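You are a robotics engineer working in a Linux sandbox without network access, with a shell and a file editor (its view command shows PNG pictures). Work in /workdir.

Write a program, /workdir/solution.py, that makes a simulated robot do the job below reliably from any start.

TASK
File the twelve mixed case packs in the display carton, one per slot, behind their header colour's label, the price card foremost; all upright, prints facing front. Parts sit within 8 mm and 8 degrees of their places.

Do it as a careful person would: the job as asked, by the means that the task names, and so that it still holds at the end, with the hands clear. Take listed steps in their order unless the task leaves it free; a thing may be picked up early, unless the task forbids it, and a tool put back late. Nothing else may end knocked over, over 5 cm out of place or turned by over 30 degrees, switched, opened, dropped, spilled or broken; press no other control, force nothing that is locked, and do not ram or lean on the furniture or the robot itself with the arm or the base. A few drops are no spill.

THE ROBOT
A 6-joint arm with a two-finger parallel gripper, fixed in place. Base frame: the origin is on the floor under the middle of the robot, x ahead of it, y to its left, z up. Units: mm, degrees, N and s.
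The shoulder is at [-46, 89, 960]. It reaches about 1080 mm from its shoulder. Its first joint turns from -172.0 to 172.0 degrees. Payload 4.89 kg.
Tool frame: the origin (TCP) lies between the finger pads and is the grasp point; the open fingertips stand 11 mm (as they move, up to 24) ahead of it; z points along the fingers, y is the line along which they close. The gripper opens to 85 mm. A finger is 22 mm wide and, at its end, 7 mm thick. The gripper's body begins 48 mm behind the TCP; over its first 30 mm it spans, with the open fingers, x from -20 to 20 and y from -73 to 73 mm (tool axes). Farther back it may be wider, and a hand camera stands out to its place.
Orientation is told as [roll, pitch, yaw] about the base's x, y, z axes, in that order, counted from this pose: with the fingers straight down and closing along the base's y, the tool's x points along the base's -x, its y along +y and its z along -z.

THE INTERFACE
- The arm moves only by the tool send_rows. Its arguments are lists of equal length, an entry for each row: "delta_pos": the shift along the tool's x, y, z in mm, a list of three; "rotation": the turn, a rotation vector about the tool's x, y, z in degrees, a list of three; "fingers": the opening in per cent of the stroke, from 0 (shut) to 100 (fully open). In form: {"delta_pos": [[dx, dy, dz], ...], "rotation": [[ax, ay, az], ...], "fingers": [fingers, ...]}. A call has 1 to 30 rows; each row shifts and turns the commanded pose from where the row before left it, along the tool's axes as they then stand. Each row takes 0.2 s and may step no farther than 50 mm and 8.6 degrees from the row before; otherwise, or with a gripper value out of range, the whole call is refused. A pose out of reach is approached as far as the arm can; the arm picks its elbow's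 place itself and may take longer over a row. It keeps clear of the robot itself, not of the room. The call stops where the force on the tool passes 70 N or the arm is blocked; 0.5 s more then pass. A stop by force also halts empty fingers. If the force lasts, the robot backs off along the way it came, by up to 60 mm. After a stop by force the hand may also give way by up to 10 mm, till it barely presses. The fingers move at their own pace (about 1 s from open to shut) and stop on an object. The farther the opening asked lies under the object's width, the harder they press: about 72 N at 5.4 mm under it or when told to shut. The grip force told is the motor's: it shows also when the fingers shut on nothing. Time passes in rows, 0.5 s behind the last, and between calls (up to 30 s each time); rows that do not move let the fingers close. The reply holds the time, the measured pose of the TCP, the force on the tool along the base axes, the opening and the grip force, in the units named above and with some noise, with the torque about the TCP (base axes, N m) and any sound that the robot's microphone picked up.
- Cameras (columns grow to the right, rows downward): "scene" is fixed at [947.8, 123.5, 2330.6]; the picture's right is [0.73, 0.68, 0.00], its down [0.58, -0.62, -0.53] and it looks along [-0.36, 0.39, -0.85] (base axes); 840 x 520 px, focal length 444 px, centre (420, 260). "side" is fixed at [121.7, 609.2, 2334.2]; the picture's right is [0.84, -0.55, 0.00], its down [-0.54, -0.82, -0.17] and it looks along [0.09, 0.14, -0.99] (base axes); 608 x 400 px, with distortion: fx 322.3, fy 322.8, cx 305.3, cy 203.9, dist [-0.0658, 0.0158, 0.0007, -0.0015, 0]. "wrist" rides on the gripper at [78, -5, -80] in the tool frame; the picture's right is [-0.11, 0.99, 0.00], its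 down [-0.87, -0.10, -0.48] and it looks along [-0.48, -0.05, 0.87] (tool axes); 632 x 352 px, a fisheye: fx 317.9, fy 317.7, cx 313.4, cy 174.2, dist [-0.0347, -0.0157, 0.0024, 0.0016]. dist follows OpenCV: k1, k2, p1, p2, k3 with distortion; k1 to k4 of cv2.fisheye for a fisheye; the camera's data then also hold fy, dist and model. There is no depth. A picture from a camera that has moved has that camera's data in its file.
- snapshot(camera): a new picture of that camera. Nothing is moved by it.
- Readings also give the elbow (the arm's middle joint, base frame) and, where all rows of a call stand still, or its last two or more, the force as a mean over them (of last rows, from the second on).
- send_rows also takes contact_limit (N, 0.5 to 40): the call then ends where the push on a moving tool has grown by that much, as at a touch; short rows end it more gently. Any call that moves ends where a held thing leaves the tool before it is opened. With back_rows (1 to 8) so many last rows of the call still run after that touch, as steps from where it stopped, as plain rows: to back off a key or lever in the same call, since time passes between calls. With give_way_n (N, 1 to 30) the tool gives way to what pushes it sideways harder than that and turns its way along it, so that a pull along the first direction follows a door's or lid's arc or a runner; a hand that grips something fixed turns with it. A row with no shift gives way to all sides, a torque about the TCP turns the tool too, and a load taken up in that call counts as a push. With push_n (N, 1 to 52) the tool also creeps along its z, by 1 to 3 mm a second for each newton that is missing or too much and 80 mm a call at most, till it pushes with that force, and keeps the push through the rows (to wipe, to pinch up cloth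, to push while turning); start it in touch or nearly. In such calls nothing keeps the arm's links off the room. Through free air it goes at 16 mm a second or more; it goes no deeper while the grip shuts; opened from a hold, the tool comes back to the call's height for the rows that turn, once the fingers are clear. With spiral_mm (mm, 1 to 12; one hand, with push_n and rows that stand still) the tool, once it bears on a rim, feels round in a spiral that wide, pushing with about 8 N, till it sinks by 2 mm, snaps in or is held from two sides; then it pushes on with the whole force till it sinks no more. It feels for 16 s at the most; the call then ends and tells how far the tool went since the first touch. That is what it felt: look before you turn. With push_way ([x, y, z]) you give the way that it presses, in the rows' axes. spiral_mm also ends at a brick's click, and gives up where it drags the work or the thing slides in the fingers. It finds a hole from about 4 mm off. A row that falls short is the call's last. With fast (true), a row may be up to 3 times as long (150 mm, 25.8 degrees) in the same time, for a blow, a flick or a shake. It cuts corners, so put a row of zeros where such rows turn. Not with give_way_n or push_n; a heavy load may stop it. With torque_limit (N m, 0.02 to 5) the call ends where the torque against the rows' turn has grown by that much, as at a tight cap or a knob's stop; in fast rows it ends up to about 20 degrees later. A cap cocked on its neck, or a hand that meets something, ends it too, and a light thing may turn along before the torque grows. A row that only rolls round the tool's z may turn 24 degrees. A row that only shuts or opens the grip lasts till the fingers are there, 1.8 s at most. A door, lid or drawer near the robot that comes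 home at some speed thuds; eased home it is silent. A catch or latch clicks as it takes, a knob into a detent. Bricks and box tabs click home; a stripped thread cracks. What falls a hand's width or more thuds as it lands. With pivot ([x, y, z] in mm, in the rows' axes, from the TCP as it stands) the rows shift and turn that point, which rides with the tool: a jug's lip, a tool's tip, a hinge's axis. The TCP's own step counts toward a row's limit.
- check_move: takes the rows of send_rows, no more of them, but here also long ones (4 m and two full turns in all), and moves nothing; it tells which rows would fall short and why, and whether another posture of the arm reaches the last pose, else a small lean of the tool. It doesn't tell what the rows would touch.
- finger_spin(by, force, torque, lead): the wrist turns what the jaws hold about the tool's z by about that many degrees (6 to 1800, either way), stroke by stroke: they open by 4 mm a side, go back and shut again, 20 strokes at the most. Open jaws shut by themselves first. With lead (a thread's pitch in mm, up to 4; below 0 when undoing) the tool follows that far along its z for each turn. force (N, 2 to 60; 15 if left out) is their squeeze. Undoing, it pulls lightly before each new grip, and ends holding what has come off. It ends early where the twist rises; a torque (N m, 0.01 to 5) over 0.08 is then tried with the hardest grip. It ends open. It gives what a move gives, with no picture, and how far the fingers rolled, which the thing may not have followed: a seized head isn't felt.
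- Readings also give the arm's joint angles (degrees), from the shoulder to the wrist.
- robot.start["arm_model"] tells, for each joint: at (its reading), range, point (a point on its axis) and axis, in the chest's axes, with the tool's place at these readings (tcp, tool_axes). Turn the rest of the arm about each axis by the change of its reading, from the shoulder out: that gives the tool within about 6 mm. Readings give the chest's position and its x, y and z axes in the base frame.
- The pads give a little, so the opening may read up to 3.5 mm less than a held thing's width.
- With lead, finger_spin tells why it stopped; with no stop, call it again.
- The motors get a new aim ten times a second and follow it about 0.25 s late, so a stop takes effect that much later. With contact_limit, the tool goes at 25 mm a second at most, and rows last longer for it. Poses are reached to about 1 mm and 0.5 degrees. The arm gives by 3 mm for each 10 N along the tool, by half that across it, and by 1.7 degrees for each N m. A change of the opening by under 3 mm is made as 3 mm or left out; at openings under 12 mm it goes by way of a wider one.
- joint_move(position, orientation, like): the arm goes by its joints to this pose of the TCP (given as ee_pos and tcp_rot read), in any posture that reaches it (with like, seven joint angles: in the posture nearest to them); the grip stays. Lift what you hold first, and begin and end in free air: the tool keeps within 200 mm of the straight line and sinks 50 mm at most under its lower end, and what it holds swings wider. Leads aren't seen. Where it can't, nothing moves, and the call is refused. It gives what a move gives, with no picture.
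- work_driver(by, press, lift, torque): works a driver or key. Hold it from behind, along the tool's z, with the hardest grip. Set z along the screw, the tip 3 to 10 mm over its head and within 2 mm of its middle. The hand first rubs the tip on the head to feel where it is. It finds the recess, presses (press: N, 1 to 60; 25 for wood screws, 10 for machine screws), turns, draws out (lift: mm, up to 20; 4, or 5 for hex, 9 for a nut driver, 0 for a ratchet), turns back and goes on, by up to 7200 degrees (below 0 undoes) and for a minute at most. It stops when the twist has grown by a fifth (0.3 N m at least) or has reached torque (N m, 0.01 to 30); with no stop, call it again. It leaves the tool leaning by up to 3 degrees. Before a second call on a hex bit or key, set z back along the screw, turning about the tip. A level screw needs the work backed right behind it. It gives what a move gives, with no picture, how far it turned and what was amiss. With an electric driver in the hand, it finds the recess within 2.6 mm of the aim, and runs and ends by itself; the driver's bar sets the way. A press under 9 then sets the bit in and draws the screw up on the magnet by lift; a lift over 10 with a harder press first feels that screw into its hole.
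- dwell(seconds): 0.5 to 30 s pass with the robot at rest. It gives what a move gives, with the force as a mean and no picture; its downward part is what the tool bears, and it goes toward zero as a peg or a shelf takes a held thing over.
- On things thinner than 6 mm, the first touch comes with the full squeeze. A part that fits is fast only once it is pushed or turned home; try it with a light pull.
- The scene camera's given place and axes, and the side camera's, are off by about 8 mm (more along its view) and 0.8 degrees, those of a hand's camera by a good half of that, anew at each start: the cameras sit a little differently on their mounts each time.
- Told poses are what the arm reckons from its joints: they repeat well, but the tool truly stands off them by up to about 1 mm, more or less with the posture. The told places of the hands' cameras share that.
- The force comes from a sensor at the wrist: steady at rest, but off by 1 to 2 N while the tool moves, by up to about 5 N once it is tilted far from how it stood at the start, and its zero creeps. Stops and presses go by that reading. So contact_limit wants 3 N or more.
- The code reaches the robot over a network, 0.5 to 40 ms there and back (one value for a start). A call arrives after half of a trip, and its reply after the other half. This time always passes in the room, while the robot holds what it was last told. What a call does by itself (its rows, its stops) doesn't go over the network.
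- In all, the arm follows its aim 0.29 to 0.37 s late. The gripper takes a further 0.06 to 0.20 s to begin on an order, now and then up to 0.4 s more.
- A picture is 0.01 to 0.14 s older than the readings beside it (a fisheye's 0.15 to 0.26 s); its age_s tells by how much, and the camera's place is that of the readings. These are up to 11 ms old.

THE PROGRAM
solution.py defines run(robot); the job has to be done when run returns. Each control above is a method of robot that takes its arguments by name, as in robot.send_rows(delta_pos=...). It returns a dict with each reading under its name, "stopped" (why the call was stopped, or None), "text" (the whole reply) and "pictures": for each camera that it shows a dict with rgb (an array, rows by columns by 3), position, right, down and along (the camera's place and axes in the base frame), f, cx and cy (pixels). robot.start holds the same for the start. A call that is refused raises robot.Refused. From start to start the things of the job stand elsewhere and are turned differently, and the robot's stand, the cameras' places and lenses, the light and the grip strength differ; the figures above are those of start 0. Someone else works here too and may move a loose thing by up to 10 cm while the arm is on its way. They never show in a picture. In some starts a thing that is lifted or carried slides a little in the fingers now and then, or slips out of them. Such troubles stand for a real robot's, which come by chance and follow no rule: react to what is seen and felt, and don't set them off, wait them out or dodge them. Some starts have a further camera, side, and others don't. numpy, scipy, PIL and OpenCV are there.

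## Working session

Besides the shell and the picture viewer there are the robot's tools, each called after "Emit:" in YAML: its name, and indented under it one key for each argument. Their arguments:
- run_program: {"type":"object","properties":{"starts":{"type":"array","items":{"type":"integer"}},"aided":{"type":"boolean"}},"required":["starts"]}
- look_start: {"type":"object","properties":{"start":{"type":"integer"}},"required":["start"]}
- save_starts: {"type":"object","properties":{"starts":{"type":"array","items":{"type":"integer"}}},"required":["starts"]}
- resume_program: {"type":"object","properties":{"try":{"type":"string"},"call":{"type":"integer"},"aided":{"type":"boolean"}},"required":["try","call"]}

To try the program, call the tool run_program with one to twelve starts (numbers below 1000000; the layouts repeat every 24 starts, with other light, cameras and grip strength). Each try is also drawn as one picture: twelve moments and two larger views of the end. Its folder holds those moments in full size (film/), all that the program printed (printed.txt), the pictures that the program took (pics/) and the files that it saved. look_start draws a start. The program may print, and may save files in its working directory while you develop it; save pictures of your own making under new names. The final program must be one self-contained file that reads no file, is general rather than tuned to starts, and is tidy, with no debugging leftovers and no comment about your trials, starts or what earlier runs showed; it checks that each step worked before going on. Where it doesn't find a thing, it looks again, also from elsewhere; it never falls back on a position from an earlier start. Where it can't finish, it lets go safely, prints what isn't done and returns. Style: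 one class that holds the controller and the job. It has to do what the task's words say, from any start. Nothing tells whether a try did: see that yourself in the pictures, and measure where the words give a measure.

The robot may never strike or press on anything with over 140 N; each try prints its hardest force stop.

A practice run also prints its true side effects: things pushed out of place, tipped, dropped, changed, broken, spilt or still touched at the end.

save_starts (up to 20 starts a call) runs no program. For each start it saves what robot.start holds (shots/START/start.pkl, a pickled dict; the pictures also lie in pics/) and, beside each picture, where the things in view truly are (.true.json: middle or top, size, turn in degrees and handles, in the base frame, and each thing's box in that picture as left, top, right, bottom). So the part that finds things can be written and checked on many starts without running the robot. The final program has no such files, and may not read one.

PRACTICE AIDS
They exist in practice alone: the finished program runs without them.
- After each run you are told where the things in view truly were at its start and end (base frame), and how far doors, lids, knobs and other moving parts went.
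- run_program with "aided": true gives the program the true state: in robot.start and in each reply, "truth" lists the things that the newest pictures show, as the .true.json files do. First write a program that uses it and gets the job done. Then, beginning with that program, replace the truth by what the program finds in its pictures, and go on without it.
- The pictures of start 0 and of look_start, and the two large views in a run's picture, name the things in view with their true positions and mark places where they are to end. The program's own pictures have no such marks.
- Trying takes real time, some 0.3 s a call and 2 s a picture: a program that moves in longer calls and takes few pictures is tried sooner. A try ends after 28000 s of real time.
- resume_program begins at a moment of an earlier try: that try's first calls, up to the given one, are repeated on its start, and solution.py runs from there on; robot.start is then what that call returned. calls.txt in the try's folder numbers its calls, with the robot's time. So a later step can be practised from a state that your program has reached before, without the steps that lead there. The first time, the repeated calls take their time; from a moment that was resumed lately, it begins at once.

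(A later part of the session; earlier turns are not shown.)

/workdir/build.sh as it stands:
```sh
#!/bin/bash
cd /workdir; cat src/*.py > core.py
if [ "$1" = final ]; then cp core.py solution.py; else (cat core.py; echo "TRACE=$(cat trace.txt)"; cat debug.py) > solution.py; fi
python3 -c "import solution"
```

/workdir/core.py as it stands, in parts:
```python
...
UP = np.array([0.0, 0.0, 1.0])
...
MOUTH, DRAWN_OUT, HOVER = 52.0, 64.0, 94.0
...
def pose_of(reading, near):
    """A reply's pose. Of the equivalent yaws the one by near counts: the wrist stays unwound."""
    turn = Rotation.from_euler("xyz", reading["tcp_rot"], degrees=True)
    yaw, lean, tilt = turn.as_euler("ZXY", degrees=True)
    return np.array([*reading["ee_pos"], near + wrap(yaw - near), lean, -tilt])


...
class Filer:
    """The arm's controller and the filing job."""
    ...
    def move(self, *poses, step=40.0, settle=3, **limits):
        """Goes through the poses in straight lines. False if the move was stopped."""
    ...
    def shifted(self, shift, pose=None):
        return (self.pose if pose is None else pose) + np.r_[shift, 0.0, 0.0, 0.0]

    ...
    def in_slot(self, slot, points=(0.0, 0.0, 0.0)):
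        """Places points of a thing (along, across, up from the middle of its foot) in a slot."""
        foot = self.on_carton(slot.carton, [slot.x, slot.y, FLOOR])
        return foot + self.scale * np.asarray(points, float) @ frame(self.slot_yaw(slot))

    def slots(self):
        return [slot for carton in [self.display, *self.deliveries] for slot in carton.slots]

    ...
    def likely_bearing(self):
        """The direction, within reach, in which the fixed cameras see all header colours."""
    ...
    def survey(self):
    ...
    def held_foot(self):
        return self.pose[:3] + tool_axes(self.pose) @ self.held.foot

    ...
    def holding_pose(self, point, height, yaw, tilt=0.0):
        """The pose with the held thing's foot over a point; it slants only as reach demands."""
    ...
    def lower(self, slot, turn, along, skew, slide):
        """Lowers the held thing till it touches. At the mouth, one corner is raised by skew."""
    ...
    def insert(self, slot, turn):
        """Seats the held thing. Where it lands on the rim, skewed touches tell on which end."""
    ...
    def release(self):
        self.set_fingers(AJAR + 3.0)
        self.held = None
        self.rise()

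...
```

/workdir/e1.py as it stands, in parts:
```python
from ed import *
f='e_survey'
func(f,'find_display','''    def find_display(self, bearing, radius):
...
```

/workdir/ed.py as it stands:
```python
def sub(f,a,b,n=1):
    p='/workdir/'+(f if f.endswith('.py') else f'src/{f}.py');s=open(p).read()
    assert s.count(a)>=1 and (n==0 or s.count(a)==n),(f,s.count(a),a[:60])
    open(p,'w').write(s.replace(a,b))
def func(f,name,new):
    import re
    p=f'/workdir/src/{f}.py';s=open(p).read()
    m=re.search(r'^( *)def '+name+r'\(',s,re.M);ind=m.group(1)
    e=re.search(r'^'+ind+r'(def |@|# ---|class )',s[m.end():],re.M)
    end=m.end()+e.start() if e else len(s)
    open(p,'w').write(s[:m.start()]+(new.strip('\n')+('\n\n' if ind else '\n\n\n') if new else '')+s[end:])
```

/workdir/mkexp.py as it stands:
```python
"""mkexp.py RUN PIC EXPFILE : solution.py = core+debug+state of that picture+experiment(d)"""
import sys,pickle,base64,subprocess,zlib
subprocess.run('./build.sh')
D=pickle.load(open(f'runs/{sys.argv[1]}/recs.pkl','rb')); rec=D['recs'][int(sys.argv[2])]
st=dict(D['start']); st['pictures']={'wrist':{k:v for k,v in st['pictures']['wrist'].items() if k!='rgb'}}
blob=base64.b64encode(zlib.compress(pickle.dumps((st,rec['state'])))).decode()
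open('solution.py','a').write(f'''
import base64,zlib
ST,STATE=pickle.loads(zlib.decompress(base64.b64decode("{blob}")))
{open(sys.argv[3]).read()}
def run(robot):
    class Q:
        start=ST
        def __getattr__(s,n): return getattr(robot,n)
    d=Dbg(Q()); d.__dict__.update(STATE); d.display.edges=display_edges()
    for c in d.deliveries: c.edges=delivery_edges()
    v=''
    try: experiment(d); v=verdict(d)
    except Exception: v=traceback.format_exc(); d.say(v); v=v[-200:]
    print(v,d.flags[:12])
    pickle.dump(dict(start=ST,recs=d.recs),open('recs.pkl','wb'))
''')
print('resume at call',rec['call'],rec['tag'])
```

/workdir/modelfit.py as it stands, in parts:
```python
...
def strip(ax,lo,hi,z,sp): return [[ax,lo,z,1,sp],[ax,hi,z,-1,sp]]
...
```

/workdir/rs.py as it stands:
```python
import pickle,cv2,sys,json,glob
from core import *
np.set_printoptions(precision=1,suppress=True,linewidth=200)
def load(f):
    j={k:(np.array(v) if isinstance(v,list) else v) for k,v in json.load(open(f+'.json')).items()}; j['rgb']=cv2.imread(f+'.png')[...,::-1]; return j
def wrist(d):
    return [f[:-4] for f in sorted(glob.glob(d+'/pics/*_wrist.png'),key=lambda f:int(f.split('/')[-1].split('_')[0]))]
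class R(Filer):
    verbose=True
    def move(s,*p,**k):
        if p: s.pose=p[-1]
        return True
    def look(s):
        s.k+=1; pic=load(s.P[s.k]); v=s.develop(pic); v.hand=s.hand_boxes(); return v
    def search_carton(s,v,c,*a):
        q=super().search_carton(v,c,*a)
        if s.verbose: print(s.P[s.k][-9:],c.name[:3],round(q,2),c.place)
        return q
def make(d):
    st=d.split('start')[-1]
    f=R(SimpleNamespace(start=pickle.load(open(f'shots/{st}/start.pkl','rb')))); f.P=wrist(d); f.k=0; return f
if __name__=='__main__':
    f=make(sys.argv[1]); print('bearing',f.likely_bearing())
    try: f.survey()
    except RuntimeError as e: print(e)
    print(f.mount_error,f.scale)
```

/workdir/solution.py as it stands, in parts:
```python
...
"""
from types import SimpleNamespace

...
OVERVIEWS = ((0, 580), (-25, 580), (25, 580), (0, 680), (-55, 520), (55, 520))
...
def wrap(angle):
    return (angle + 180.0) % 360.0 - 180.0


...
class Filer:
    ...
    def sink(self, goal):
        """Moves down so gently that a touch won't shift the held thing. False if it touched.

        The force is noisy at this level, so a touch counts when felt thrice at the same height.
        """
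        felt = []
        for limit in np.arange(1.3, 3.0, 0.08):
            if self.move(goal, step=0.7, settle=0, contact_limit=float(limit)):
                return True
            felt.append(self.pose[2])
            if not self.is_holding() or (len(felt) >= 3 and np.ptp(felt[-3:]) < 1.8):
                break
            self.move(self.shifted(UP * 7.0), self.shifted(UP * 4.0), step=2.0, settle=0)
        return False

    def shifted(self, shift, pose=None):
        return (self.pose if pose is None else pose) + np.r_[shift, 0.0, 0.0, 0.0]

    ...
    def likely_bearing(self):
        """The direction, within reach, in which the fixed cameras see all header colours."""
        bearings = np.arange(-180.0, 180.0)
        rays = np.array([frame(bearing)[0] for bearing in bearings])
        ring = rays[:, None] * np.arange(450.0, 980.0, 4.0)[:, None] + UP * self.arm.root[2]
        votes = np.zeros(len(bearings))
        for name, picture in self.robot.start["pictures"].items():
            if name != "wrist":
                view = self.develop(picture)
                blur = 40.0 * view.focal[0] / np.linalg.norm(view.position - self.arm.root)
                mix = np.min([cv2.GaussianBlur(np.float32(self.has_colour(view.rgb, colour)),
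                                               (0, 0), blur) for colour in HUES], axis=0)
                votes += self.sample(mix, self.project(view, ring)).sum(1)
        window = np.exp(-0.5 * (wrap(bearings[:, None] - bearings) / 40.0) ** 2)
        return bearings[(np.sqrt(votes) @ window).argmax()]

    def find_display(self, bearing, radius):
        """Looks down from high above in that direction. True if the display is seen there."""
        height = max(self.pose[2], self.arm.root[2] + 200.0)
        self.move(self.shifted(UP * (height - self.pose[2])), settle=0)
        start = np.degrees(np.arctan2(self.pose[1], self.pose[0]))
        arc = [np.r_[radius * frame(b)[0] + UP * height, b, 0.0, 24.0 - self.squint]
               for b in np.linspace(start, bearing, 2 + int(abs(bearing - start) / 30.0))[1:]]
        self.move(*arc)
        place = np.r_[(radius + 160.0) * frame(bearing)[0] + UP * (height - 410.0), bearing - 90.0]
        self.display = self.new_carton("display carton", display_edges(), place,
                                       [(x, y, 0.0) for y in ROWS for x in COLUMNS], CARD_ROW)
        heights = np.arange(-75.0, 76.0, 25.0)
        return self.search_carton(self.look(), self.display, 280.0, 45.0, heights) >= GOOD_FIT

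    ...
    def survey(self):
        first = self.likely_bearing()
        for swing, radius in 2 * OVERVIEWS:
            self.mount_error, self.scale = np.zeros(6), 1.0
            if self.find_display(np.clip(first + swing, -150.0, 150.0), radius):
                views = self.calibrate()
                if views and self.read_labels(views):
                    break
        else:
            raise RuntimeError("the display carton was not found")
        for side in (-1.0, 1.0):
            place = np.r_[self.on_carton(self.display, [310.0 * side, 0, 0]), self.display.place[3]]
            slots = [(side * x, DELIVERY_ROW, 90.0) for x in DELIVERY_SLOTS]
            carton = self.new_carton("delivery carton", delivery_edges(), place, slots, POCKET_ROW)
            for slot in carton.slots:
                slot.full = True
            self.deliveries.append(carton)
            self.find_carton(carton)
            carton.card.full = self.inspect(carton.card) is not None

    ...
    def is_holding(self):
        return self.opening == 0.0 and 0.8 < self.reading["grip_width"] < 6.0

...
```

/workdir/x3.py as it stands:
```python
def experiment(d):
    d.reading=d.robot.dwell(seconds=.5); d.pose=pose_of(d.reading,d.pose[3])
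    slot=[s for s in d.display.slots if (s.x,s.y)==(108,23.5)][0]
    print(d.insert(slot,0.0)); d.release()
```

Emit:
resume_program:
  try: "039_start600183"
  call: 445
  aided: true

```text
start 600183: the program ran to its end; ended at 909 s after 55 calls; force stops 0; side effects: none; picture: runs/042_start600183/film.png
truly, at the start (base frame, mm): yellow-topped case pack middle [159.0, 861.0, 863.0], turned 55.0 degrees; teal-topped case pack middle [269.0, 784.0, 863.0], turned 55.0 degrees; pink-topped case pack middle [738.0, 379.0, 863.0], turned -133.0 degrees; pink-topped case pack middle [291.0, 767.0, 863.0], turned 55.0 degrees; yellow-topped case pack middle [209.0, 825.0, 863.0], turned 55.0 degrees; teal-topped case pack middle [241.0, 803.0, 863.0], turned 55.0 degrees; pink-topped case pack middle [665.0, 448.0, 863.0], turned -133.0 degrees; yellow-topped case pack middle [645.0, 467.0, 863.0], turned -133.0 degrees; teal-topped case pack middle [714.0, 402.0, 863.0], turned -133.0 degrees; yellow-topped case pack middle [763.0, 356.0, 863.0], turned -133.0 degrees; teal-topped case pack middle [187.0, 842.0, 863.0], turned 55.0 degrees; pink-topped case pack middle [690.0, 425.0, 863.0], turned -133.0 degrees; price card middle [647.0, 351.0, 791.0], turned -43.0 degrees; delivery carton middle [692.0, 399.0, 770.0], turned -43.0 degrees
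truly, at the end (base frame, mm): yellow-topped case pack middle [159.0, 861.0, 863.0], turned 55.0 degrees; teal-topped case pack middle [600.0, 436.0, 831.0], turned 175.0 degrees; pink-topped case pack middle [738.0, 379.0, 863.0], turned -133.0 degrees; pink-topped case pack middle [432.0, 576.0, 863.0], turned -50.0 degrees; yellow-topped case pack middle [209.0, 825.0, 863.0], turned 55.0 degrees; teal-topped case pack middle [241.0, 803.0, 863.0], turned 55.0 degrees; pink-topped case pack middle [474.0, 612.0, 863.0], turned -50.0 degrees; yellow-topped case pack middle [412.0, 698.0, 863.0], turned -50.0 degrees; teal-topped case pack middle [553.0, 535.0, 863.0], turned -50.0 degrees; yellow-topped case pack middle [763.0, 356.0, 863.0], turned -133.0 degrees; teal-topped case pack middle [187.0, 842.0, 863.0], turned 55.0 degrees; pink-topped case pack middle [457.0, 599.0, 863.0], turned -50.0 degrees; price card middle [388.0, 536.0, 791.0], turned -49.0 degrees
Stopped early: the display carton was not found.
Not done: nothing was filed.
 s.kind in t['name']]
                                     ^^^^^^^^^^^^^^^^^^^
TypeError: 'in <string>' requires string as left operand, not NoneType
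 ['text#3', 'text#7', 'text#11', 'text#15', 'text#19', 'text#23', 'text#27', 'text#31', 'text#35', 'text#39', 'text#43', 'text#47']
```

```bash
cd /workdir && cut -c1-260 runs/042_start600183/log.txt | head -14; python3 mkexp.py x183 0 x3.py
```

```text
   -> likely_bearing [] -180.0
  #1 mv find_display 800.3 [524.6, 514.2, 1160.0] [0.3, 0.2, -49.3] [0.2, 0.6, -0.2] 85.2 
  #2 mv find_display 807.0 [227.1, -533.0, 1165.5] [-0.3, -2.0, -66.9] [0.4, -0.3, 0.5] 85.2 
  #3 mv find_display 809.2 [-52.2, -575.6, 1167.0] [-0.1, -2.0, -95.2] [0.6, 0.3, 0.5] 85.2 ["out of reach, approached as far as the arm can: row 8 (row 8: the arm would meet the robot's body; short by 35.0 mm and 3.0 degrees)"]
#5 pic 0 survey>find_display
   search dis 0.09 moved [0. 0. 0. 0.] 2nd 0.09
  #6 mv find_display 816.7 [-52.1, -575.8, 1167.1] [-0.2, -2.0, -95.1] [0.9, 0.1, 0.4] 85.2 
  #7 mv find_display 817.5 [-52.1, -575.8, 1167.1] [-0.2, -2.0, -95.1] [0.8, 0.0, 0.6] 85.2 ["out of reach, approached as far as the arm can: row 1 (row 1: the arm would meet the robot's body; short by 39.0 mm and 4.0 degrees)"]
#9 pic 1 survey>find_display
   search dis 0.11 moved [0. 0. 0. 0.] 2nd 0.11
  #10 mv find_display 824.9 [-52.1, -575.8, 1167.1] [-0.2, -2.0, -95.1] [0.7, -0.1, 0.7] 85.2 
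  #11 mv find_display 825.8 [-52.1, -575.8, 1167.1] [-0.2, -2.0, -95.1] [0.7, 0.2, 0.7] 85.2 ["out of reach, approached as far as the arm can: row 1 (row 1: the arm would meet the robot's body; short by 39.0 mm and 4.0 degrees)"]
#13 pic 2 survey>find_display
   search dis 0.12 moved [0. 0. 0. 0.] 2nd 0.12
resume at call 445 
```

Emit:
resume_program:
  try: "039_start600183"
  call: 445
  aided: true

```text
start 600183: the program ran to its end; ended at 838 s after 18 calls; force stops 0; side effects: none; picture: runs/043_start600183/film.png
truly, at the start (base frame, mm): yellow-topped case pack middle [159.0, 861.0, 863.0], turned 55.0 degrees; teal-topped case pack middle [269.0, 784.0, 863.0], turned 55.0 degrees; pink-topped case pack middle [738.0, 379.0, 863.0], turned -133.0 degrees; pink-topped case pack middle [291.0, 767.0, 863.0], turned 55.0 degrees; yellow-topped case pack middle [209.0, 825.0, 863.0], turned 55.0 degrees; teal-topped case pack middle [241.0, 803.0, 863.0], turned 55.0 degrees; pink-topped case pack middle [665.0, 448.0, 863.0], turned -133.0 degrees; yellow-topped case pack middle [645.0, 467.0, 863.0], turned -133.0 degrees; teal-topped case pack middle [714.0, 402.0, 863.0], turned -133.0 degrees; yellow-topped case pack middle [763.0, 356.0, 863.0], turned -133.0 degrees; teal-topped case pack middle [187.0, 842.0, 863.0], turned 55.0 degrees; pink-topped case pack middle [690.0, 425.0, 863.0], turned -133.0 degrees; price card middle [647.0, 351.0, 791.0], turned -43.0 degrees; delivery carton middle [692.0, 399.0, 770.0], turned -43.0 degrees
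truly, at the end (base frame, mm): yellow-topped case pack middle [159.0, 861.0, 863.0], turned 55.0 degrees; teal-topped case pack middle [521.0, 512.0, 863.0], turned -49.0 degrees; pink-topped case pack middle [738.0, 379.0, 863.0], turned -133.0 degrees; pink-topped case pack middle [432.0, 576.0, 863.0], turned -50.0 degrees; yellow-topped case pack middle [209.0, 825.0, 863.0], turned 55.0 degrees; teal-topped case pack middle [241.0, 803.0, 863.0], turned 55.0 degrees; pink-topped case pack middle [475.0, 612.0, 863.0], turned -50.0 degrees; yellow-topped case pack middle [412.0, 698.0, 863.0], turned -50.0 degrees; teal-topped case pack middle [546.0, 529.0, 863.0], turned -50.0 degrees; yellow-topped case pack middle [763.0, 356.0, 863.0], turned -133.0 degrees; teal-topped case pack middle [187.0, 842.0, 863.0], turned 55.0 degrees; pink-topped case pack middle [458.0, 595.0, 863.0], turned -50.0 degrees; price card middle [388.0, 536.0, 791.0], turned -49.0 degrees; display carton middle [437.0, 579.0, 770.0], turned -50.0 degrees; delivery carton middle [692.0, 399.0, 770.0], turned -43.0 degrees; packed phone case middle [605.0, 724.0, 748.0], turned -46.0 degrees
True
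VERDICT BAD 7 worst 6.5 [('yello', 286, 104, 1), ('pink-', 351, -84, 2), ('yello', 226, 104, 1), ('teal-', 404, 104, 2)] []
```

```bash
cd /workdir && cat > be.py <<'EOF'
from rs import *
import os
A=[]
for st in sorted(map(int,os.listdir('shots'))):
    s=pickle.load(open(f'shots/{st}/start.pkl','rb')); f=R(SimpleNamespace(start=s))
    T=json.load(open(f'shots/{st}/pics/000_scene.true.json')); T=T if isinstance(T,list) else T['things']
    c=np.mean([t['centre'] for t in T if 'topped case' in t['name']],0); b=np.degrees(np.arctan2(c[1],c[0]))
    e=f.likely_bearing()-b; s['pictures'].pop('side',0)
    A.append((b,e,f.likely_bearing()-b,np.degrees(np.arctan2(f.pose[1],f.pose[0]))-b,np.hypot(*c[:2])))
print(np.percentile(A,[0,5,25,50,75,95,100],axis=0))
EOF
python3 be.py; cut -c1-130 runs/043_start600183/log.txt | sed 's/: the force on.*//' | head -90
```

```text
[[  29.5  -25.  -225.   -50.5  698.9]
 [  32.9  -16.4  -19.6  -44.1  706.9]
 [  40.5   -4.5   -3.8  -26.9  731.9]
 [  44.7    3.    10.3   -3.   759.4]
 [  47.9    7.9   20.1   13.7  800.5]
 [  51.4   21.5   25.8   33.2  843.9]
 [  52.9   31.8   27.9   47.1  851.7]]
#3 pic 0 insert>lower>lower
   held err [-0.9 -0.3 -2.4] tilt 0 yaw 0
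   search dis 0.79 moved [-0.2 -0.9  0.  -0.1] err [-1.2  0.8  0.7  0.6] 2nd 0.47
  #4 mv lower 802.4 [524.7, 513.6, 1062.4] [0.0, 0.4, -49.3] [0.1, -0.1, 0.1] 2.0 
  #5 mv sink 805.7 [524.5, 513.6, 1054.2] [0.0, 0.4, -49.3] [0.3, -0.8, 1.7] 2.0 ['stopped in row 14
  #6 mv sink 807.6 [524.4, 513.9, 1058.4] [0.0, 0.4, -49.3] [0.9, -0.3, -0.1] 2.0 
  #7 mv sink 814.2 [524.6, 513.7, 1037.4] [0.3, -0.2, -49.3] [0.4, -0.4, 0.0] 2.0 
  #8 mv sink 817.3 [524.6, 513.7, 1028.9] [0.3, -0.2, -49.3] [0.5, 0.1, 0.7] 2.0 
  #9 mv trim 818.5 [523.8, 513.6, 1028.6] [0.3, -0.2, -49.3] [0.8, -0.1, 0.8] 2.0 
  #10 mv sink 825.0 [523.3, 513.4, 1008.5] [0.3, -0.2, -49.3] [0.4, -0.2, 0.9] 2.0 
  #11 mv sink 827.5 [523.8, 514.3, 1003.4] [0.2, -0.3, -49.3] [0.0, 0.0, 0.4] 2.0 
  #12 mv lower 832.0 [524.5, 513.7, 969.2] [0.2, -0.2, -49.3] [0.3, 0.0, 1.3] 2.0 ['stopped in row 20
   LOWER (108.0, 23.5) along 0.0 skew 0.0 h 0.7
  #13 mv set_fingers 833.2 [524.5, 513.7, 969.2] [0.2, -0.2, -49.3] [0.6, 0.7, 1.0] 16.0 
  #14 mv stays_seated 834.5 [523.8, 514.4, 1010.4] [0.2, -0.2, -49.3] [0.6, 0.1, 0.5] 16.0 
  #15 mv set_fingers 836.0 [523.9, 514.4, 1010.4] [0.2, -0.2, -49.3] [0.4, 0.0, 0.6] 0.0 
   -> insert [(108.0, 23.5, 'teal')] True
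  #16 mv set_fingers 837.4 [523.9, 514.4, 1010.4] [0.2, -0.2, -49.3] [0.5, 0.2, 0.5] 16.0 
  #17 mv rise 838.3 [523.9, 514.4, 1023.4] [0.2, -0.2, -49.3] [-0.5, -0.1, 0.3] 16.0 
#18 pic 1 
```

```bash
cd /workdir && cat > x3.py <<'EOF'
def experiment(d):
    d.reading=d.robot.dwell(seconds=.5); d.pose=pose_of(d.reading,d.pose[3])
    slot=[s for s in d.display.slots if (s.x,s.y)==(108,23.5)][0]
    for along in (-1,-2,-4,5):
        H=[]
        for skew in (0,2.7,-2.7,2.7,-2.7):
            H.append(round(float(d.lower(slot,0.0,along,skew,0.0)),1))
            d.move(d.shifted(UP * 8.0), d.holding_pose(d.held_foot(), HOVER, d.pose[3]), step=8.0)
        print(along,H)
    print(d.insert(slot,0.0)); d.release()
EOF
python3 mkexp.py x183 0 x3.py
```

```text
resume at call 445 
```

Emit:
resume_program:
  try: "039_start600183"
  call: 445
  aided: true

```text
start 600183: the program ran to its end; ended at 1682 s after 383 calls; force stops 0; side effects: none; picture: runs/044_start600183/film.png
truly, at the start (base frame, mm): yellow-topped case pack middle [159.0, 861.0, 863.0], turned 55.0 degrees; teal-topped case pack middle [269.0, 784.0, 863.0], turned 55.0 degrees; pink-topped case pack middle [738.0, 379.0, 863.0], turned -133.0 degrees; pink-topped case pack middle [291.0, 767.0, 863.0], turned 55.0 degrees; yellow-topped case pack middle [209.0, 825.0, 863.0], turned 55.0 degrees; teal-topped case pack middle [241.0, 803.0, 863.0], turned 55.0 degrees; pink-topped case pack middle [665.0, 448.0, 863.0], turned -133.0 degrees; yellow-topped case pack middle [645.0, 467.0, 863.0], turned -133.0 degrees; teal-topped case pack middle [714.0, 402.0, 863.0], turned -133.0 degrees; yellow-topped case pack middle [763.0, 356.0, 863.0], turned -133.0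 degrees; teal-topped case pack middle [187.0, 842.0, 863.0], turned 55.0 degrees; pink-topped case pack middle [690.0, 425.0, 863.0], turned -133.0 degrees; price card middle [647.0, 351.0, 791.0], turned -43.0 degrees; delivery carton middle [692.0, 399.0, 770.0], turned -43.0 degrees
truly, at the end (base frame, mm): yellow-topped case pack middle [159.0, 861.0, 863.0], turned 55.0 degrees; teal-topped case pack middle [520.0, 512.0, 863.0], turned -50.0 degrees; pink-topped case pack middle [738.0, 379.0, 863.0], turned -133.0 degrees; pink-topped case pack middle [434.0, 578.0, 863.0], turned -50.0 degrees; yellow-topped case pack middle [209.0, 825.0, 863.0], turned 55.0 degrees; teal-topped case pack middle [241.0, 803.0, 863.0], turned 55.0 degrees; pink-topped case pack middle [474.0, 612.0, 863.0], turned -50.0 degrees; yellow-topped case pack middle [414.0, 700.0, 863.0], turned -50.0 degrees; teal-topped case pack middle [545.0, 530.0, 863.0], turned -50.0 degrees; yellow-topped case pack middle [763.0, 356.0, 863.0], turned -133.0 degrees; teal-topped case pack middle [187.0, 842.0, 863.0], turned 55.0 degrees; pink-topped case pack middle [457.0, 599.0, 863.0], turned -50.0 degrees; price card middle [388.0, 537.0, 791.0], turned -49.0 degrees; display carton middle [437.0, 580.0, 770.0], turned -50.0 degrees; delivery carton middle [692.0, 399.0, 770.0], turned -43.0 degrees; packed phone case middle [605.0, 724.0, 748.0], turned -46.0 degrees
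-1 [49.7, 91.9, 53.3, 6.8, 6.3]
-2 [55.7, 6.5, 52.9, 58.8, 53.3]
-4 [55.7, 58.1, 53.1, 58.0, 53.1]
5 [57.8, 55.2, 58.3, 54.8, 60.2]
True
VERDICT BAD 6 worst 6.6 [('yello', 286, 105, 1), ('pink-', 352, -83, 2), ('yello', 226, 105, 1), ('teal-', 404, 105, 2)] ['h50#16', 'h92#25', 'h53#41', 'h56#116', 'h53#163', 'h59#179', 'h53#195', 'h56#206', 'h58#219', 'h53#231', 'h58#243', 'h53#254']
```

```bash
cd /workdir && cat > ft.py <<'EOF'
import re,sys
row=[]
for l in open(sys.argv[1]):
    m=re.match(r'\s+#(\d+) mv (\w+) ([\d.]+) (\[.*?\]) (\[.*?\]) (\[.*?\]) \S+ (.*)',l)
    if m and m[2] in('sink','lower') and 'stopped' in m[7]:
        row.append(f"{eval(m[4])[2]-968.5:.1f}({eval(m[6])[2]:.1f})")
    if 'LOWER' in l: print(l.strip()[20:],' '.join(row)); row=[]
    if 'held err' in l: row.append(l.strip()[9:].split(']')[0]+']')
EOF
python3 ft.py runs/044_start600183/log.txt
```

```text
along -1 skew 0 h 49.7 [-0.9 -0.3 -2.4] 83.0(0.3) 82.4(-0.5) 67.9(0.5) 49.5(2.2) 49.4(0.5) 49.6(4.4)
along -1 skew 2.7 h 91.9 [-1.3 -0.3 -2.2] 90.3(0.8) 89.5(1.3) 91.3(0.8)
along -1 skew -2.7 h 53.3 [-1.1 -0.5 -2.4] 88.4(1.6) 58.0(1.3) 54.0(0.5) 52.9(2.9) 52.9(1.1)
along -1 skew 2.7 h 6.8 [-0.5 -0.1 -8.1] 86.5(0.8) 84.8(0.7) 58.1(0.7) 58.2(1.1) 53.5(-0.1) 46.8(0.6) 45.1(0.1) 48.5(0.7) 38.3(0.4) 40.4(0.7) 42.6(0.9) 45.4(-0.5) 45.6(0.4) 38.2(0.4) 6.8(0.1)
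along -1 skew -2.7 h 6.3 [-0.9 -0.4 -7.7] 84.7(0.8) 68.6(1.2) 52.5(0.2) 38.6(0.2) 36.0(-0.1) 6.3(1.1)
along -2 skew 0 h 55.7 [-0.2 -0.5 -8.2] 72.6(0.5) 70.0(1.0) 63.0(0.3) 55.4(0.8) 55.4(1.6) 55.5(1.2)
along -2 skew 2.7 h 6.5 [ 0.1 -0.4 -8. ] 89.6(1.2) 83.8(0.5) 59.1(0.7) 58.1(1.8) 53.3(1.0) 46.2(0.5) 48.3(-0.2) 50.4(0.2) 51.7(0.3) 57.4(1.6) 34.7(0.1) 6.5(1.0)
along -2 skew -2.7 h 52.9 [-0.8 -0.6 -7.4] 84.7(0.3) 52.6(1.3) 52.4(1.1) 52.4(0.6)
along -2 skew 2.7 h 58.8 [-0.6 -0.5 -7.5] 82.3(-0.6) 58.1(1.3) 58.3(1.9) 58.3(1.4)
along -2 skew -2.7 h 53.3 [-0.4 -0.2 -7.7] 70.1(0.6) 57.2(0.1) 52.6(0.9) 52.6(1.4) 52.9(1.2)
along -4 skew 0 h 55.7 [-0.4 -0.1 -7.9] 55.7(0.4) 55.5(3.9) 55.5(0.9)
along -4 skew 2.7 h 58.1 [-1.2 -0.5 -7.8] 57.9(0.5) 57.6(1.2) 57.7(0.6)
along -4 skew -2.7 h 53.1 [-1.3 -0.3 -8. ] 52.7(0.5) 52.5(0.8) 52.6(0.9)
along -4 skew 2.7 h 58.0 [-1.  -0.7 -8.2] 57.5(1.2) 57.7(0.4) 57.6(0.8)
along -4 skew -2.7 h 53.1 [-1.  -0.9 -8. ] 52.9(1.0) 52.7(0.8) 52.7(1.4)
along 5 skew 0 h 57.8 [-0.7 -0.4 -7.9] 57.6(0.5) 57.4(1.2) 57.6(0.8)
along 5 skew 2.7 h 55.2 [-1.3 -0.1 -7.6] 70.1(-0.2) 54.8(0.6) 54.5(0.7) 54.7(1.2)
along 5 skew -2.7 h 58.3 [-0.8 -0.2 -7.7] 64.7(-0.4) 59.5(1.1) 39.0(0.3) 42.3(-1.1) 45.6(-0.6) 46.7(-0.6) 48.6(-0.3) 52.1(-0.1) 55.3(-0.3) 58.4(2.2) 58.2(1.4) 58.1(0.2)
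along 5 skew 2.7 h 54.8 [-0.4 -0.2 -7.5] 66.2(0.2) 60.2(0.1) 54.5(0.6) 54.5(0.6) 54.3(0.6)
along 5 skew -2.7 h 60.2 [-0.9 -0.2 -7.2] 73.7(0.7) 71.9(0.3) 60.0(0.7) 59.6(0.0) 59.7(1.5)
along 0.0 skew 0.0 h 55.1 [-0.6 -0.4 -7.9] 65.7(-0.1) 55.0(0.8) 55.3(1.0) 54.9(0.5)
along 0.0 skew 2.7 h 6.2 [-1.7 -0.3 -8.2] 85.4(-0.5) 78.2(0.1) 57.7(0.5) 36.6(-0.3) 36.4(-0.4) 6.2(0.8)
```

```bash
cd /workdir && cat > e2.py <<'EOF'
from ed import *
sub('b_arm','''            felt.append(self.pose[2])
            if not self.is_holding() or (len(felt) >= 3 and np.ptp(felt[-3:]) < 1.8):
                break
''','''            felt = felt[-2:] + [self.pose[2]]
            repeated = len(felt) == 3 and np.ptp(felt) < 1.8 and np.diff(felt).max() < 0.5
            if repeated or not self.is_holding():
                break
''')
sub('b_arm','''    def shifted(self, shift, pose=None):
''','''    def bearing(self):
        return np.degrees(np.arctan2(self.pose[1], self.pose[0]))

    def shifted(self, shift, pose=None):
''')
f='e_survey'
sub(f,'''        """The direction, within reach, in which the fixed cameras see all header colours."""
''','''        """Where within reach the fixed cameras see all header colours; else where the hand is."""
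''')
sub(f,"votes = np.zeros(len(bearings))","votes = 1e-6 * (np.abs(wrap(bearings - self.bearing())) <= 0.5)")
sub(f,"start = np.degrees(np.arctan2(self.pose[1], self.pose[0]))","start = self.bearing()")
sub(f,'''        first = self.likely_bearing()
        for swing, radius in 2 * OVERVIEWS:
            self.mount_error, self.scale = np.zeros(6), 1.0
            if self.find_display(np.clip(first + swing, -150.0, 150.0), radius):
''','''        for ahead, (swing, radius) in product((self.likely_bearing(), self.bearing()), OVERVIEWS):
            self.mount_error, self.scale = np.zeros(6), 1.0
            if self.find_display(np.clip(ahead + swing, -150.0, 150.0), radius):
''')
sub('a_head','from types import','from itertools import product\nfrom types import')
EOF
python3 e2.py && ./build.sh final && awk 'length>100' solution.py; echo "print([ (s,np.round(a[1:4])) for s,a in zip(sorted(map(int,os.listdir('shots'))),A) if abs(a[2])>27 or abs(a[2]-a[3])<.6])" >> be.py; python3 be.py
```

```text
[[ 29.5 -25.  -22.1 -50.5 698.9]
 [ 32.9 -16.4 -19.6 -44.1 706.9]
 [ 40.5  -4.5  -3.8 -26.9 731.9]
 [ 44.7   3.   10.3  -3.  759.4]
 [ 47.9   7.9  20.1  13.7 800.5]
 [ 51.4  21.5  25.8  33.2 843.9]
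 [ 52.9  31.8  27.9  47.1 851.7]]
[(7217, array([ 11.,  28., -36.])), (30104, array([-18., -22., -22.])), (30260, array([19., 18., 19.])), (600209, array([11., 28.,  8.]))]
```

```bash
cd /workdir && cat > probe.py <<'EOF'

def run(robot):
    np.set_printoptions(precision=1,suppress=True)
    c=np.mean([t['centre'] for t in robot.start['truth'] if 'topped case' in t['name']],0); b=np.degrees(np.arctan2(c[1],c[0]))
    f=Filer(robot); out=[]; orig=f.find_display; n=[0]
    def fd(*a):
        n[0]+=1; return orig(*a)
    f.find_display=fd; rng=np.random.default_rng(int(c[0]))
    for off in np.array([22,31,42,-22,-31,-42])+rng.integers(-4,7,6):
        f.likely_bearing=lambda:b+off; f.deliveries=[]; n[0]=0; f.bloom=np.array([.1,.3])
        try: f.survey()
        except RuntimeError as e: out.append(f'{off}: {e}'); continue
        T=robot.snapshot(camera='scene')['truth']+robot.snapshot(camera='wrist')['truth']
        e=max(min(np.linalg.norm(f.in_slot(s,UP*s.size[2]/2)-t['centre']) for t in T) for s in f.slots() if s.full)
        out.append(f'{off}: n{n[0]} {f.display.place[:3]} e{e:.0f}')
    print('\n'.join(out))
EOF
cat core.py probe.py > solution.py
```

```text
(no output)
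```

Emit:
run_program:
  starts: [600001,5002,5031,5060,5089,5118]
  aided: true

```text
start 600001: the program ran to its end; ended at 530 s after 372 calls; force stops 0; side effects: none; picture: runs/045_start600001/film.png
truly, at the start (base frame, mm): yellow-topped case pack middle [273.0, 850.0, 863.0], turned 49.0 degrees; teal-topped case pack middle [248.0, 872.0, 863.0], turned 49.0 degrees; pink-topped case pack middle [223.0, 894.0, 863.0], turned 49.0 degrees; pink-topped case pack middle [759.0, 394.0, 863.0], turned -137.0 degrees; yellow-topped case pack middle [781.0, 369.0, 863.0], turned -137.0 degrees; teal-topped case pack middle [349.0, 785.0, 863.0], turned 49.0 degrees; pink-topped case pack middle [693.0, 464.0, 863.0], turned -137.0 degrees; yellow-topped case pack middle [712.0, 443.0, 863.0], turned -137.0 degrees; teal-topped case pack middle [301.0, 826.0, 863.0], turned 50.0 degrees; yellow-topped case pack middle [326.0, 805.0, 863.0], turned 49.0 degrees; teal-topped case pack middle [738.0, 415.0, 863.0], turned -137.0 degrees; pink-topped case pack middle [807.0, 343.0, 863.0], turned -137.0 degrees; price card middle [688.0, 349.0, 793.0], turned -47.0 degrees
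truly, at the end (base frame, mm): yellow-topped case pack middle [273.0, 850.0, 863.0], turned 49.0 degrees; teal-topped case pack middle [248.0, 872.0, 863.0], turned 49.0 degrees; pink-topped case pack middle [223.0, 894.0, 863.0], turned 49.0 degrees; pink-topped case pack middle [759.0, 394.0, 863.0], turned -137.0 degrees; yellow-topped case pack middle [781.0, 369.0, 863.0], turned -137.0 degrees; teal-topped case pack middle [349.0, 785.0, 863.0], turned 49.0 degrees; pink-topped case pack middle [693.0, 464.0, 863.0], turned -137.0 degrees; yellow-topped case pack middle [712.0, 443.0, 863.0], turned -137.0 degrees; teal-topped case pack middle [301.0, 826.0, 863.0], turned 50.0 degrees; yellow-topped case pack middle [326.0, 805.0, 863.0], turned 49.0 degrees; teal-topped case pack middle [738.0, 415.0, 863.0], turned -137.0 degrees; pink-topped case pack middle [807.0, 343.0, 863.0], turned -137.0 degrees; price card middle [688.0, 349.0, 793.0], turned -47.0 degrees; delivery carton middle [735.0, 393.0, 772.0], turned -47.0 degrees; display carton middle [494.0, 607.0, 772.0], turned -35.0 degrees
24: n1 [493.8 608.3 743.3] e4
35: n2 [493.8 608.2 742.8] e5
45: n2 [493.8 608.3 743.3] e5
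-22: n1 [493.9 608.3 743.2] e6
-31: n1 [493.9 608.2 742.8] e4
-44: n3 [493.9 608.4 743.1] e5

start 5002: the program ran to its end; ended at 552 s after 386 calls; force stops 0; side effects: none; picture: runs/045_start5002/film.png
truly, at the start (base frame, mm): yellow-topped case pack middle [397.0, 681.0, 883.0], turned 39.0 degrees; teal-topped case pack middle [419.0, 653.0, 883.0], turned 39.0 degrees; pink-topped case pack middle [855.0, 70.0, 883.0], turned -140.0 degrees; pink-topped case pack middle [460.0, 602.0, 883.0], turned 39.0 degrees; yellow-topped case pack middle [483.0, 574.0, 883.0], turned 39.0 degrees; teal-topped case pack middle [506.0, 546.0, 883.0], turned 39.0 degrees; pink-topped case pack middle [790.0, 147.0, 883.0], turned 40.0 degrees; yellow-topped case pack middle [809.0, 124.0, 883.0], turned 40.0 degrees; teal-topped case pack middle [442.0, 625.0, 883.0], turned 39.0 degrees; yellow-topped case pack middle [763.0, 179.0, 883.0], turned 40.0 degrees; teal-topped case pack middle [836.0, 92.0, 883.0], turned 40.0 degrees; pink-topped case pack middle [882.0, 37.0, 883.0], turned -140.0 degrees; price card middle [754.0, 51.0, 806.0], turned -50.0 degrees; delivery carton middle [808.0, 96.0, 783.0], turned -50.0 degrees; display carton middle [625.0, 346.0, 783.0], turned -50.0 degrees
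truly, at the end (base frame, mm): yellow-topped case pack middle [397.0, 681.0, 883.0], turned 39.0 degrees; teal-topped case pack middle [419.0, 653.0, 883.0], turned 39.0 degrees; pink-topped case pack middle [855.0, 70.0, 883.0], turned -140.0 degrees; pink-topped case pack middle [460.0, 602.0, 883.0], turned 39.0 degrees; yellow-topped case pack middle [483.0, 574.0, 883.0], turned 39.0 degrees; teal-topped case pack middle [506.0, 546.0, 883.0], turned 39.0 degrees; pink-topped case pack middle [790.0, 147.0, 883.0], turned 40.0 degrees; yellow-topped case pack middle [809.0, 124.0, 883.0], turned 40.0 degrees; teal-topped case pack middle [442.0, 625.0, 883.0], turned 39.0 degrees; yellow-topped case pack middle [763.0, 179.0, 883.0], turned 40.0 degrees; teal-topped case pack middle [836.0, 92.0, 883.0], turned 40.0 degrees; pink-topped case pack middle [882.0, 37.0, 883.0], turned -140.0 degrees; price card middle [754.0, 51.0, 806.0], turned -50.0 degrees; delivery carton middle [808.0, 96.0, 783.0], turned -50.0 degrees
20: n1 [625.8 346.5 752.9] e6
31: n2 [625.8 346.5 753.3] e6
44: n2 [625.7 346.5 753.2] e4
-25: n1 [625.9 346.5 753.4] e6
-35: n3 [625.8 346.4 753.1] e6
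-45: n3 [625.9 346.5 753.2] e6

start 5031: the program ran to its end; ended at 541 s after 360 calls; force stops 0; side effects: none; picture: runs/045_start5031/film.png
truly, at the start (base frame, mm): yellow-topped case pack middle [155.0, 864.0, 863.0], turned 55.0 degrees; teal-topped case pack middle [269.0, 784.0, 863.0], turned 55.0 degrees; pink-topped case pack middle [738.0, 379.0, 863.0], turned -133.0 degrees; pink-topped case pack middle [291.0, 767.0, 863.0], turned 55.0 degrees; yellow-topped case pack middle [209.0, 826.0, 863.0], turned 55.0 degrees; teal-topped case pack middle [241.0, 803.0, 863.0], turned 55.0 degrees; pink-topped case pack middle [669.0, 444.0, 863.0], turned -133.0 degrees; yellow-topped case pack middle [645.0, 467.0, 863.0], turned -133.0 degrees; teal-topped case pack middle [718.0, 398.0, 863.0], turned -133.0 degrees; yellow-topped case pack middle [767.0, 352.0, 863.0], turned -133.0 degrees; teal-topped case pack middle [187.0, 842.0, 863.0], turned 55.0 degrees; pink-topped case pack middle [694.0, 421.0, 863.0], turned -133.0 degrees; price card middle [647.0, 351.0, 791.0], turned -43.0 degrees
truly, at the end (base frame, mm): yellow-topped case pack middle [155.0, 864.0, 863.0], turned 55.0 degrees; teal-topped case pack middle [269.0, 784.0, 863.0], turned 55.0 degrees; pink-topped case pack middle [738.0, 379.0, 863.0], turned -133.0 degrees; pink-topped case pack middle [291.0, 767.0, 863.0], turned 55.0 degrees; yellow-topped case pack middle [209.0, 826.0, 863.0], turned 55.0 degrees; teal-topped case pack middle [241.0, 803.0, 863.0], turned 55.0 degrees; pink-topped case pack middle [669.0, 444.0, 863.0], turned -133.0 degrees; yellow-topped case pack middle [645.0, 467.0, 863.0], turned -133.0 degrees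; teal-topped case pack middle [718.0, 398.0, 863.0], turned -133.0 degrees; yellow-topped case pack middle [767.0, 352.0, 863.0], turned -133.0 degrees; teal-topped case pack middle [187.0, 842.0, 863.0], turned 55.0 degrees; pink-topped case pack middle [694.0, 421.0, 863.0], turned -133.0 degrees; price card middle [647.0, 351.0, 791.0], turned -43.0 degrees; delivery carton middle [692.0, 399.0, 770.0], turned -43.0 degrees; display carton middle [437.0, 578.0, 770.0], turned -50.0 degrees
20: n1 [437.1 578.3 740.2] e4
36: n2 [436.9 578.4 740.4] e5
40: n2 [437.  578.2 740.8] e4
-25: n3 [437.1 578.3 740.8] e5
-34: n3 [436.9 578.3 740.3] e5
-39: n3 [437.  578.5 740.3] e5

start 5060: the program ran to its end; ended at 484 s after 336 calls; force stops 0; side effects: none; picture: runs/045_start5060/film.png
truly, at the start (base frame, mm): yellow-topped case pack middle [311.0, 816.0, 882.0], turned 49.0 degrees; teal-topped case pack middle [339.0, 792.0, 882.0], turned 49.0 degrees; pink-topped case pack middle [366.0, 768.0, 882.0], turned 49.0 degrees; pink-topped case pack middle [394.0, 744.0, 882.0], turned 49.0 degrees; yellow-topped case pack middle [422.0, 720.0, 882.0], turned 49.0 degrees; teal-topped case pack middle [449.0, 697.0, 882.0], turned 49.0 degrees; pink-topped case pack middle [809.0, 330.0, 882.0], turned -132.0 degrees; yellow-topped case pack middle [782.0, 354.0, 882.0], turned -132.0 degrees; teal-topped case pack middle [755.0, 379.0, 882.0], turned -132.0 degrees; yellow-topped case pack middle [868.0, 277.0, 882.0], turned -132.0 degrees; teal-topped case pack middle [837.0, 305.0, 882.0], turned -132.0 degrees; pink-topped case pack middle [895.0, 252.0, 882.0], turned -132.0 degrees; price card middle [765.0, 249.0, 804.0],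 turned -42.0 degrees; delivery carton middle [813.0, 301.0, 781.0], turned -42.0 degrees; display carton middle [580.0, 514.0, 781.0], turned -42.0 degrees
truly, at the end (base frame, mm): yellow-topped case pack middle [311.0, 816.0, 882.0], turned 49.0 degrees; teal-topped case pack middle [339.0, 792.0, 882.0], turned 49.0 degrees; pink-topped case pack middle [366.0, 768.0, 882.0], turned 49.0 degrees; pink-topped case pack middle [394.0, 744.0, 882.0], turned 49.0 degrees; yellow-topped case pack middle [422.0, 720.0, 882.0], turned 49.0 degrees; teal-topped case pack middle [449.0, 697.0, 882.0], turned 49.0 degrees; pink-topped case pack middle [809.0, 330.0, 882.0], turned -132.0 degrees; yellow-topped case pack middle [782.0, 354.0, 882.0], turned -132.0 degrees; teal-topped case pack middle [755.0, 379.0, 882.0], turned -132.0 degrees; yellow-topped case pack middle [868.0, 277.0, 882.0], turned -132.0 degrees; teal-topped case pack middle [837.0, 305.0, 882.0], turned -132.0 degrees; pink-topped case pack middle [895.0, 252.0, 882.0], turned -132.0 degrees; price card middle [765.0, 249.0, 804.0], turned -42.0 degrees; delivery carton middle [813.0, 301.0, 781.0], turned -42.0 degrees
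20: n1 [581.3 514.9 749.3] e4
29: n2 [581.2 515.1 749.8] e4
48: n2 [581.2 514.9 750.2] e4
-17: n1 [581.  514.7 750.4] e4
-25: n1 [581.1 514.7 750.5] e4
-37: n1 [581.  514.7 750.6] e4

start 5089: the program ran to its end; ended at 527 s after 358 calls; force stops 0; side effects: none; picture: runs/045_start5089/film.png
truly, at the start (base frame, mm): yellow-topped case pack middle [273.0, 850.0, 863.0], turned 49.0 degrees; teal-topped case pack middle [248.0, 872.0, 863.0], turned 49.0 degrees; pink-topped case pack middle [222.0, 894.0, 863.0], turned 49.0 degrees; pink-topped case pack middle [761.0, 390.0, 863.0], turned -137.0 degrees; yellow-topped case pack middle [785.0, 366.0, 863.0], turned -137.0 degrees; teal-topped case pack middle [348.0, 786.0, 863.0], turned 49.0 degrees; pink-topped case pack middle [692.0, 464.0, 863.0], turned -137.0 degrees; yellow-topped case pack middle [715.0, 440.0, 863.0], turned -137.0 degrees; teal-topped case pack middle [297.0, 829.0, 863.0], turned 49.0 degrees; yellow-topped case pack middle [322.0, 808.0, 863.0], turned 49.0 degrees; teal-topped case pack middle [738.0, 415.0, 863.0], turned -137.0 degrees; pink-topped case pack middle [807.0, 343.0, 863.0], turned -137.0 degrees; price card middle [688.0, 349.0, 793.0], turned -47.0 degrees; delivery carton middle [735.0, 393.0, 772.0], turned -47.0 degrees
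truly, at the end (base frame, mm): yellow-topped case pack middle [273.0, 850.0, 863.0], turned 49.0 degrees; teal-topped case pack middle [248.0, 872.0, 863.0], turned 49.0 degrees; pink-topped case pack middle [222.0, 894.0, 863.0], turned 49.0 degrees; pink-topped case pack middle [761.0, 390.0, 863.0], turned -137.0 degrees; yellow-topped case pack middle [785.0, 366.0, 863.0], turned -137.0 degrees; teal-topped case pack middle [348.0, 786.0, 863.0], turned 49.0 degrees; pink-topped case pack middle [692.0, 464.0, 863.0], turned -137.0 degrees; yellow-topped case pack middle [715.0, 440.0, 863.0], turned -137.0 degrees; teal-topped case pack middle [297.0, 829.0, 863.0], turned 49.0 degrees; yellow-topped case pack middle [322.0, 808.0, 863.0], turned 49.0 degrees; teal-topped case pack middle [738.0, 415.0, 863.0], turned -137.0 degrees; pink-topped case pack middle [807.0, 343.0, 863.0], turned -137.0 degrees; price card middle [688.0, 349.0, 793.0], turned -47.0 degrees; delivery carton middle [735.0, 393.0, 772.0], turned -47.0 degrees; display carton middle [494.0, 608.0, 772.0], turned -35.0 degrees
24: n1 [493.4 608.3 743.1] e6
35: n2 [493.5 608.3 743.5] e6
45: n2 [493.4 608.4 742.9] e6
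-22: n1 [493.6 608.3 742.9] e6
-31: n3 [493.5 608.3 742.9] e6
-44: n3 [493.4 608.2 743.6] e5

start 5118: the program ran to its end; ended at 561 s after 367 calls; force stops 0; side effects: none; picture: runs/045_start5118/film.png
truly, at the start (base frame, mm): yellow-topped case pack middle [363.0, 781.0, 870.0], turned 45.0 degrees; teal-topped case pack middle [339.0, 805.0, 870.0], turned 45.0 degrees; pink-topped case pack middle [411.0, 734.0, 870.0], turned 45.0 degrees; pink-topped case pack middle [387.0, 758.0, 870.0], turned 45.0 degrees; yellow-topped case pack middle [822.0, 411.0, 870.0], turned -130.0 degrees; teal-topped case pack middle [315.0, 829.0, 870.0], turned 45.0 degrees; pink-topped case pack middle [873.0, 368.0, 870.0], turned -130.0 degrees; yellow-topped case pack middle [795.0, 434.0, 870.0], turned -130.0 degrees; teal-topped case pack middle [847.0, 390.0, 870.0], turned -130.0 degrees; yellow-topped case pack middle [290.0, 853.0, 870.0], turned 45.0 degrees; teal-topped case pack middle [769.0, 455.0, 870.0], turned -130.0 degrees; pink-topped case pack middle [898.0, 346.0, 870.0], turned -130.0 degrees; price card middle [777.0, 339.0, 798.0], turned -40.0 degrees
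truly, at the end (base frame, mm): yellow-topped case pack middle [363.0, 781.0, 870.0], turned 45.0 degrees; teal-topped case pack middle [339.0, 805.0, 870.0], turned 45.0 degrees; pink-topped case pack middle [411.0, 734.0, 870.0], turned 45.0 degrees; pink-topped case pack middle [387.0, 758.0, 870.0], turned 45.0 degrees; yellow-topped case pack middle [822.0, 411.0, 870.0], turned -130.0 degrees; teal-topped case pack middle [315.0, 829.0, 870.0], turned 45.0 degrees; pink-topped case pack middle [873.0, 368.0, 870.0], turned -130.0 degrees; yellow-topped case pack middle [795.0, 434.0, 870.0], turned -130.0 degrees; teal-topped case pack middle [847.0, 390.0, 870.0], turned -130.0 degrees; yellow-topped case pack middle [290.0, 853.0, 870.0], turned 45.0 degrees; teal-topped case pack middle [769.0, 455.0, 870.0], turned -130.0 degrees; pink-topped case pack middle [898.0, 346.0, 870.0], turned -130.0 degrees; price card middle [777.0, 339.0, 798.0], turned -40.0 degrees; delivery carton middle [820.0, 389.0, 776.0], turned -40.0 degrees; display carton middle [569.0, 568.0, 776.0], turned -48.0 degrees; sponge middle [1035.0, 406.0, 764.0]
21: n1 [568.2 568.7 746.5] e5
27: n2 [568.4 568.6 746. ] e6
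43: n2 [568.4 568.7 746.4] e6
-26: n3 [568.2 568.4 746.7] e5
-30: n3 [568.4 568.7 746.3] e6
-43: n3 [568.3 568.6 746.4] e5
```

```bash
cd /workdir && ./build.sh final && cmp core.py solution.py && awk 'length>100' solution.py; grep -n "truth\|open(\|pickle" solution.py; grep -c "^def run" solution.py; cp solution.py good_v4.py; rm -rf src_v4; cp -r src src_v4; wc -l solution.py; ls runs | grep -c start700
```

```text
1
929 solution.py
0
```

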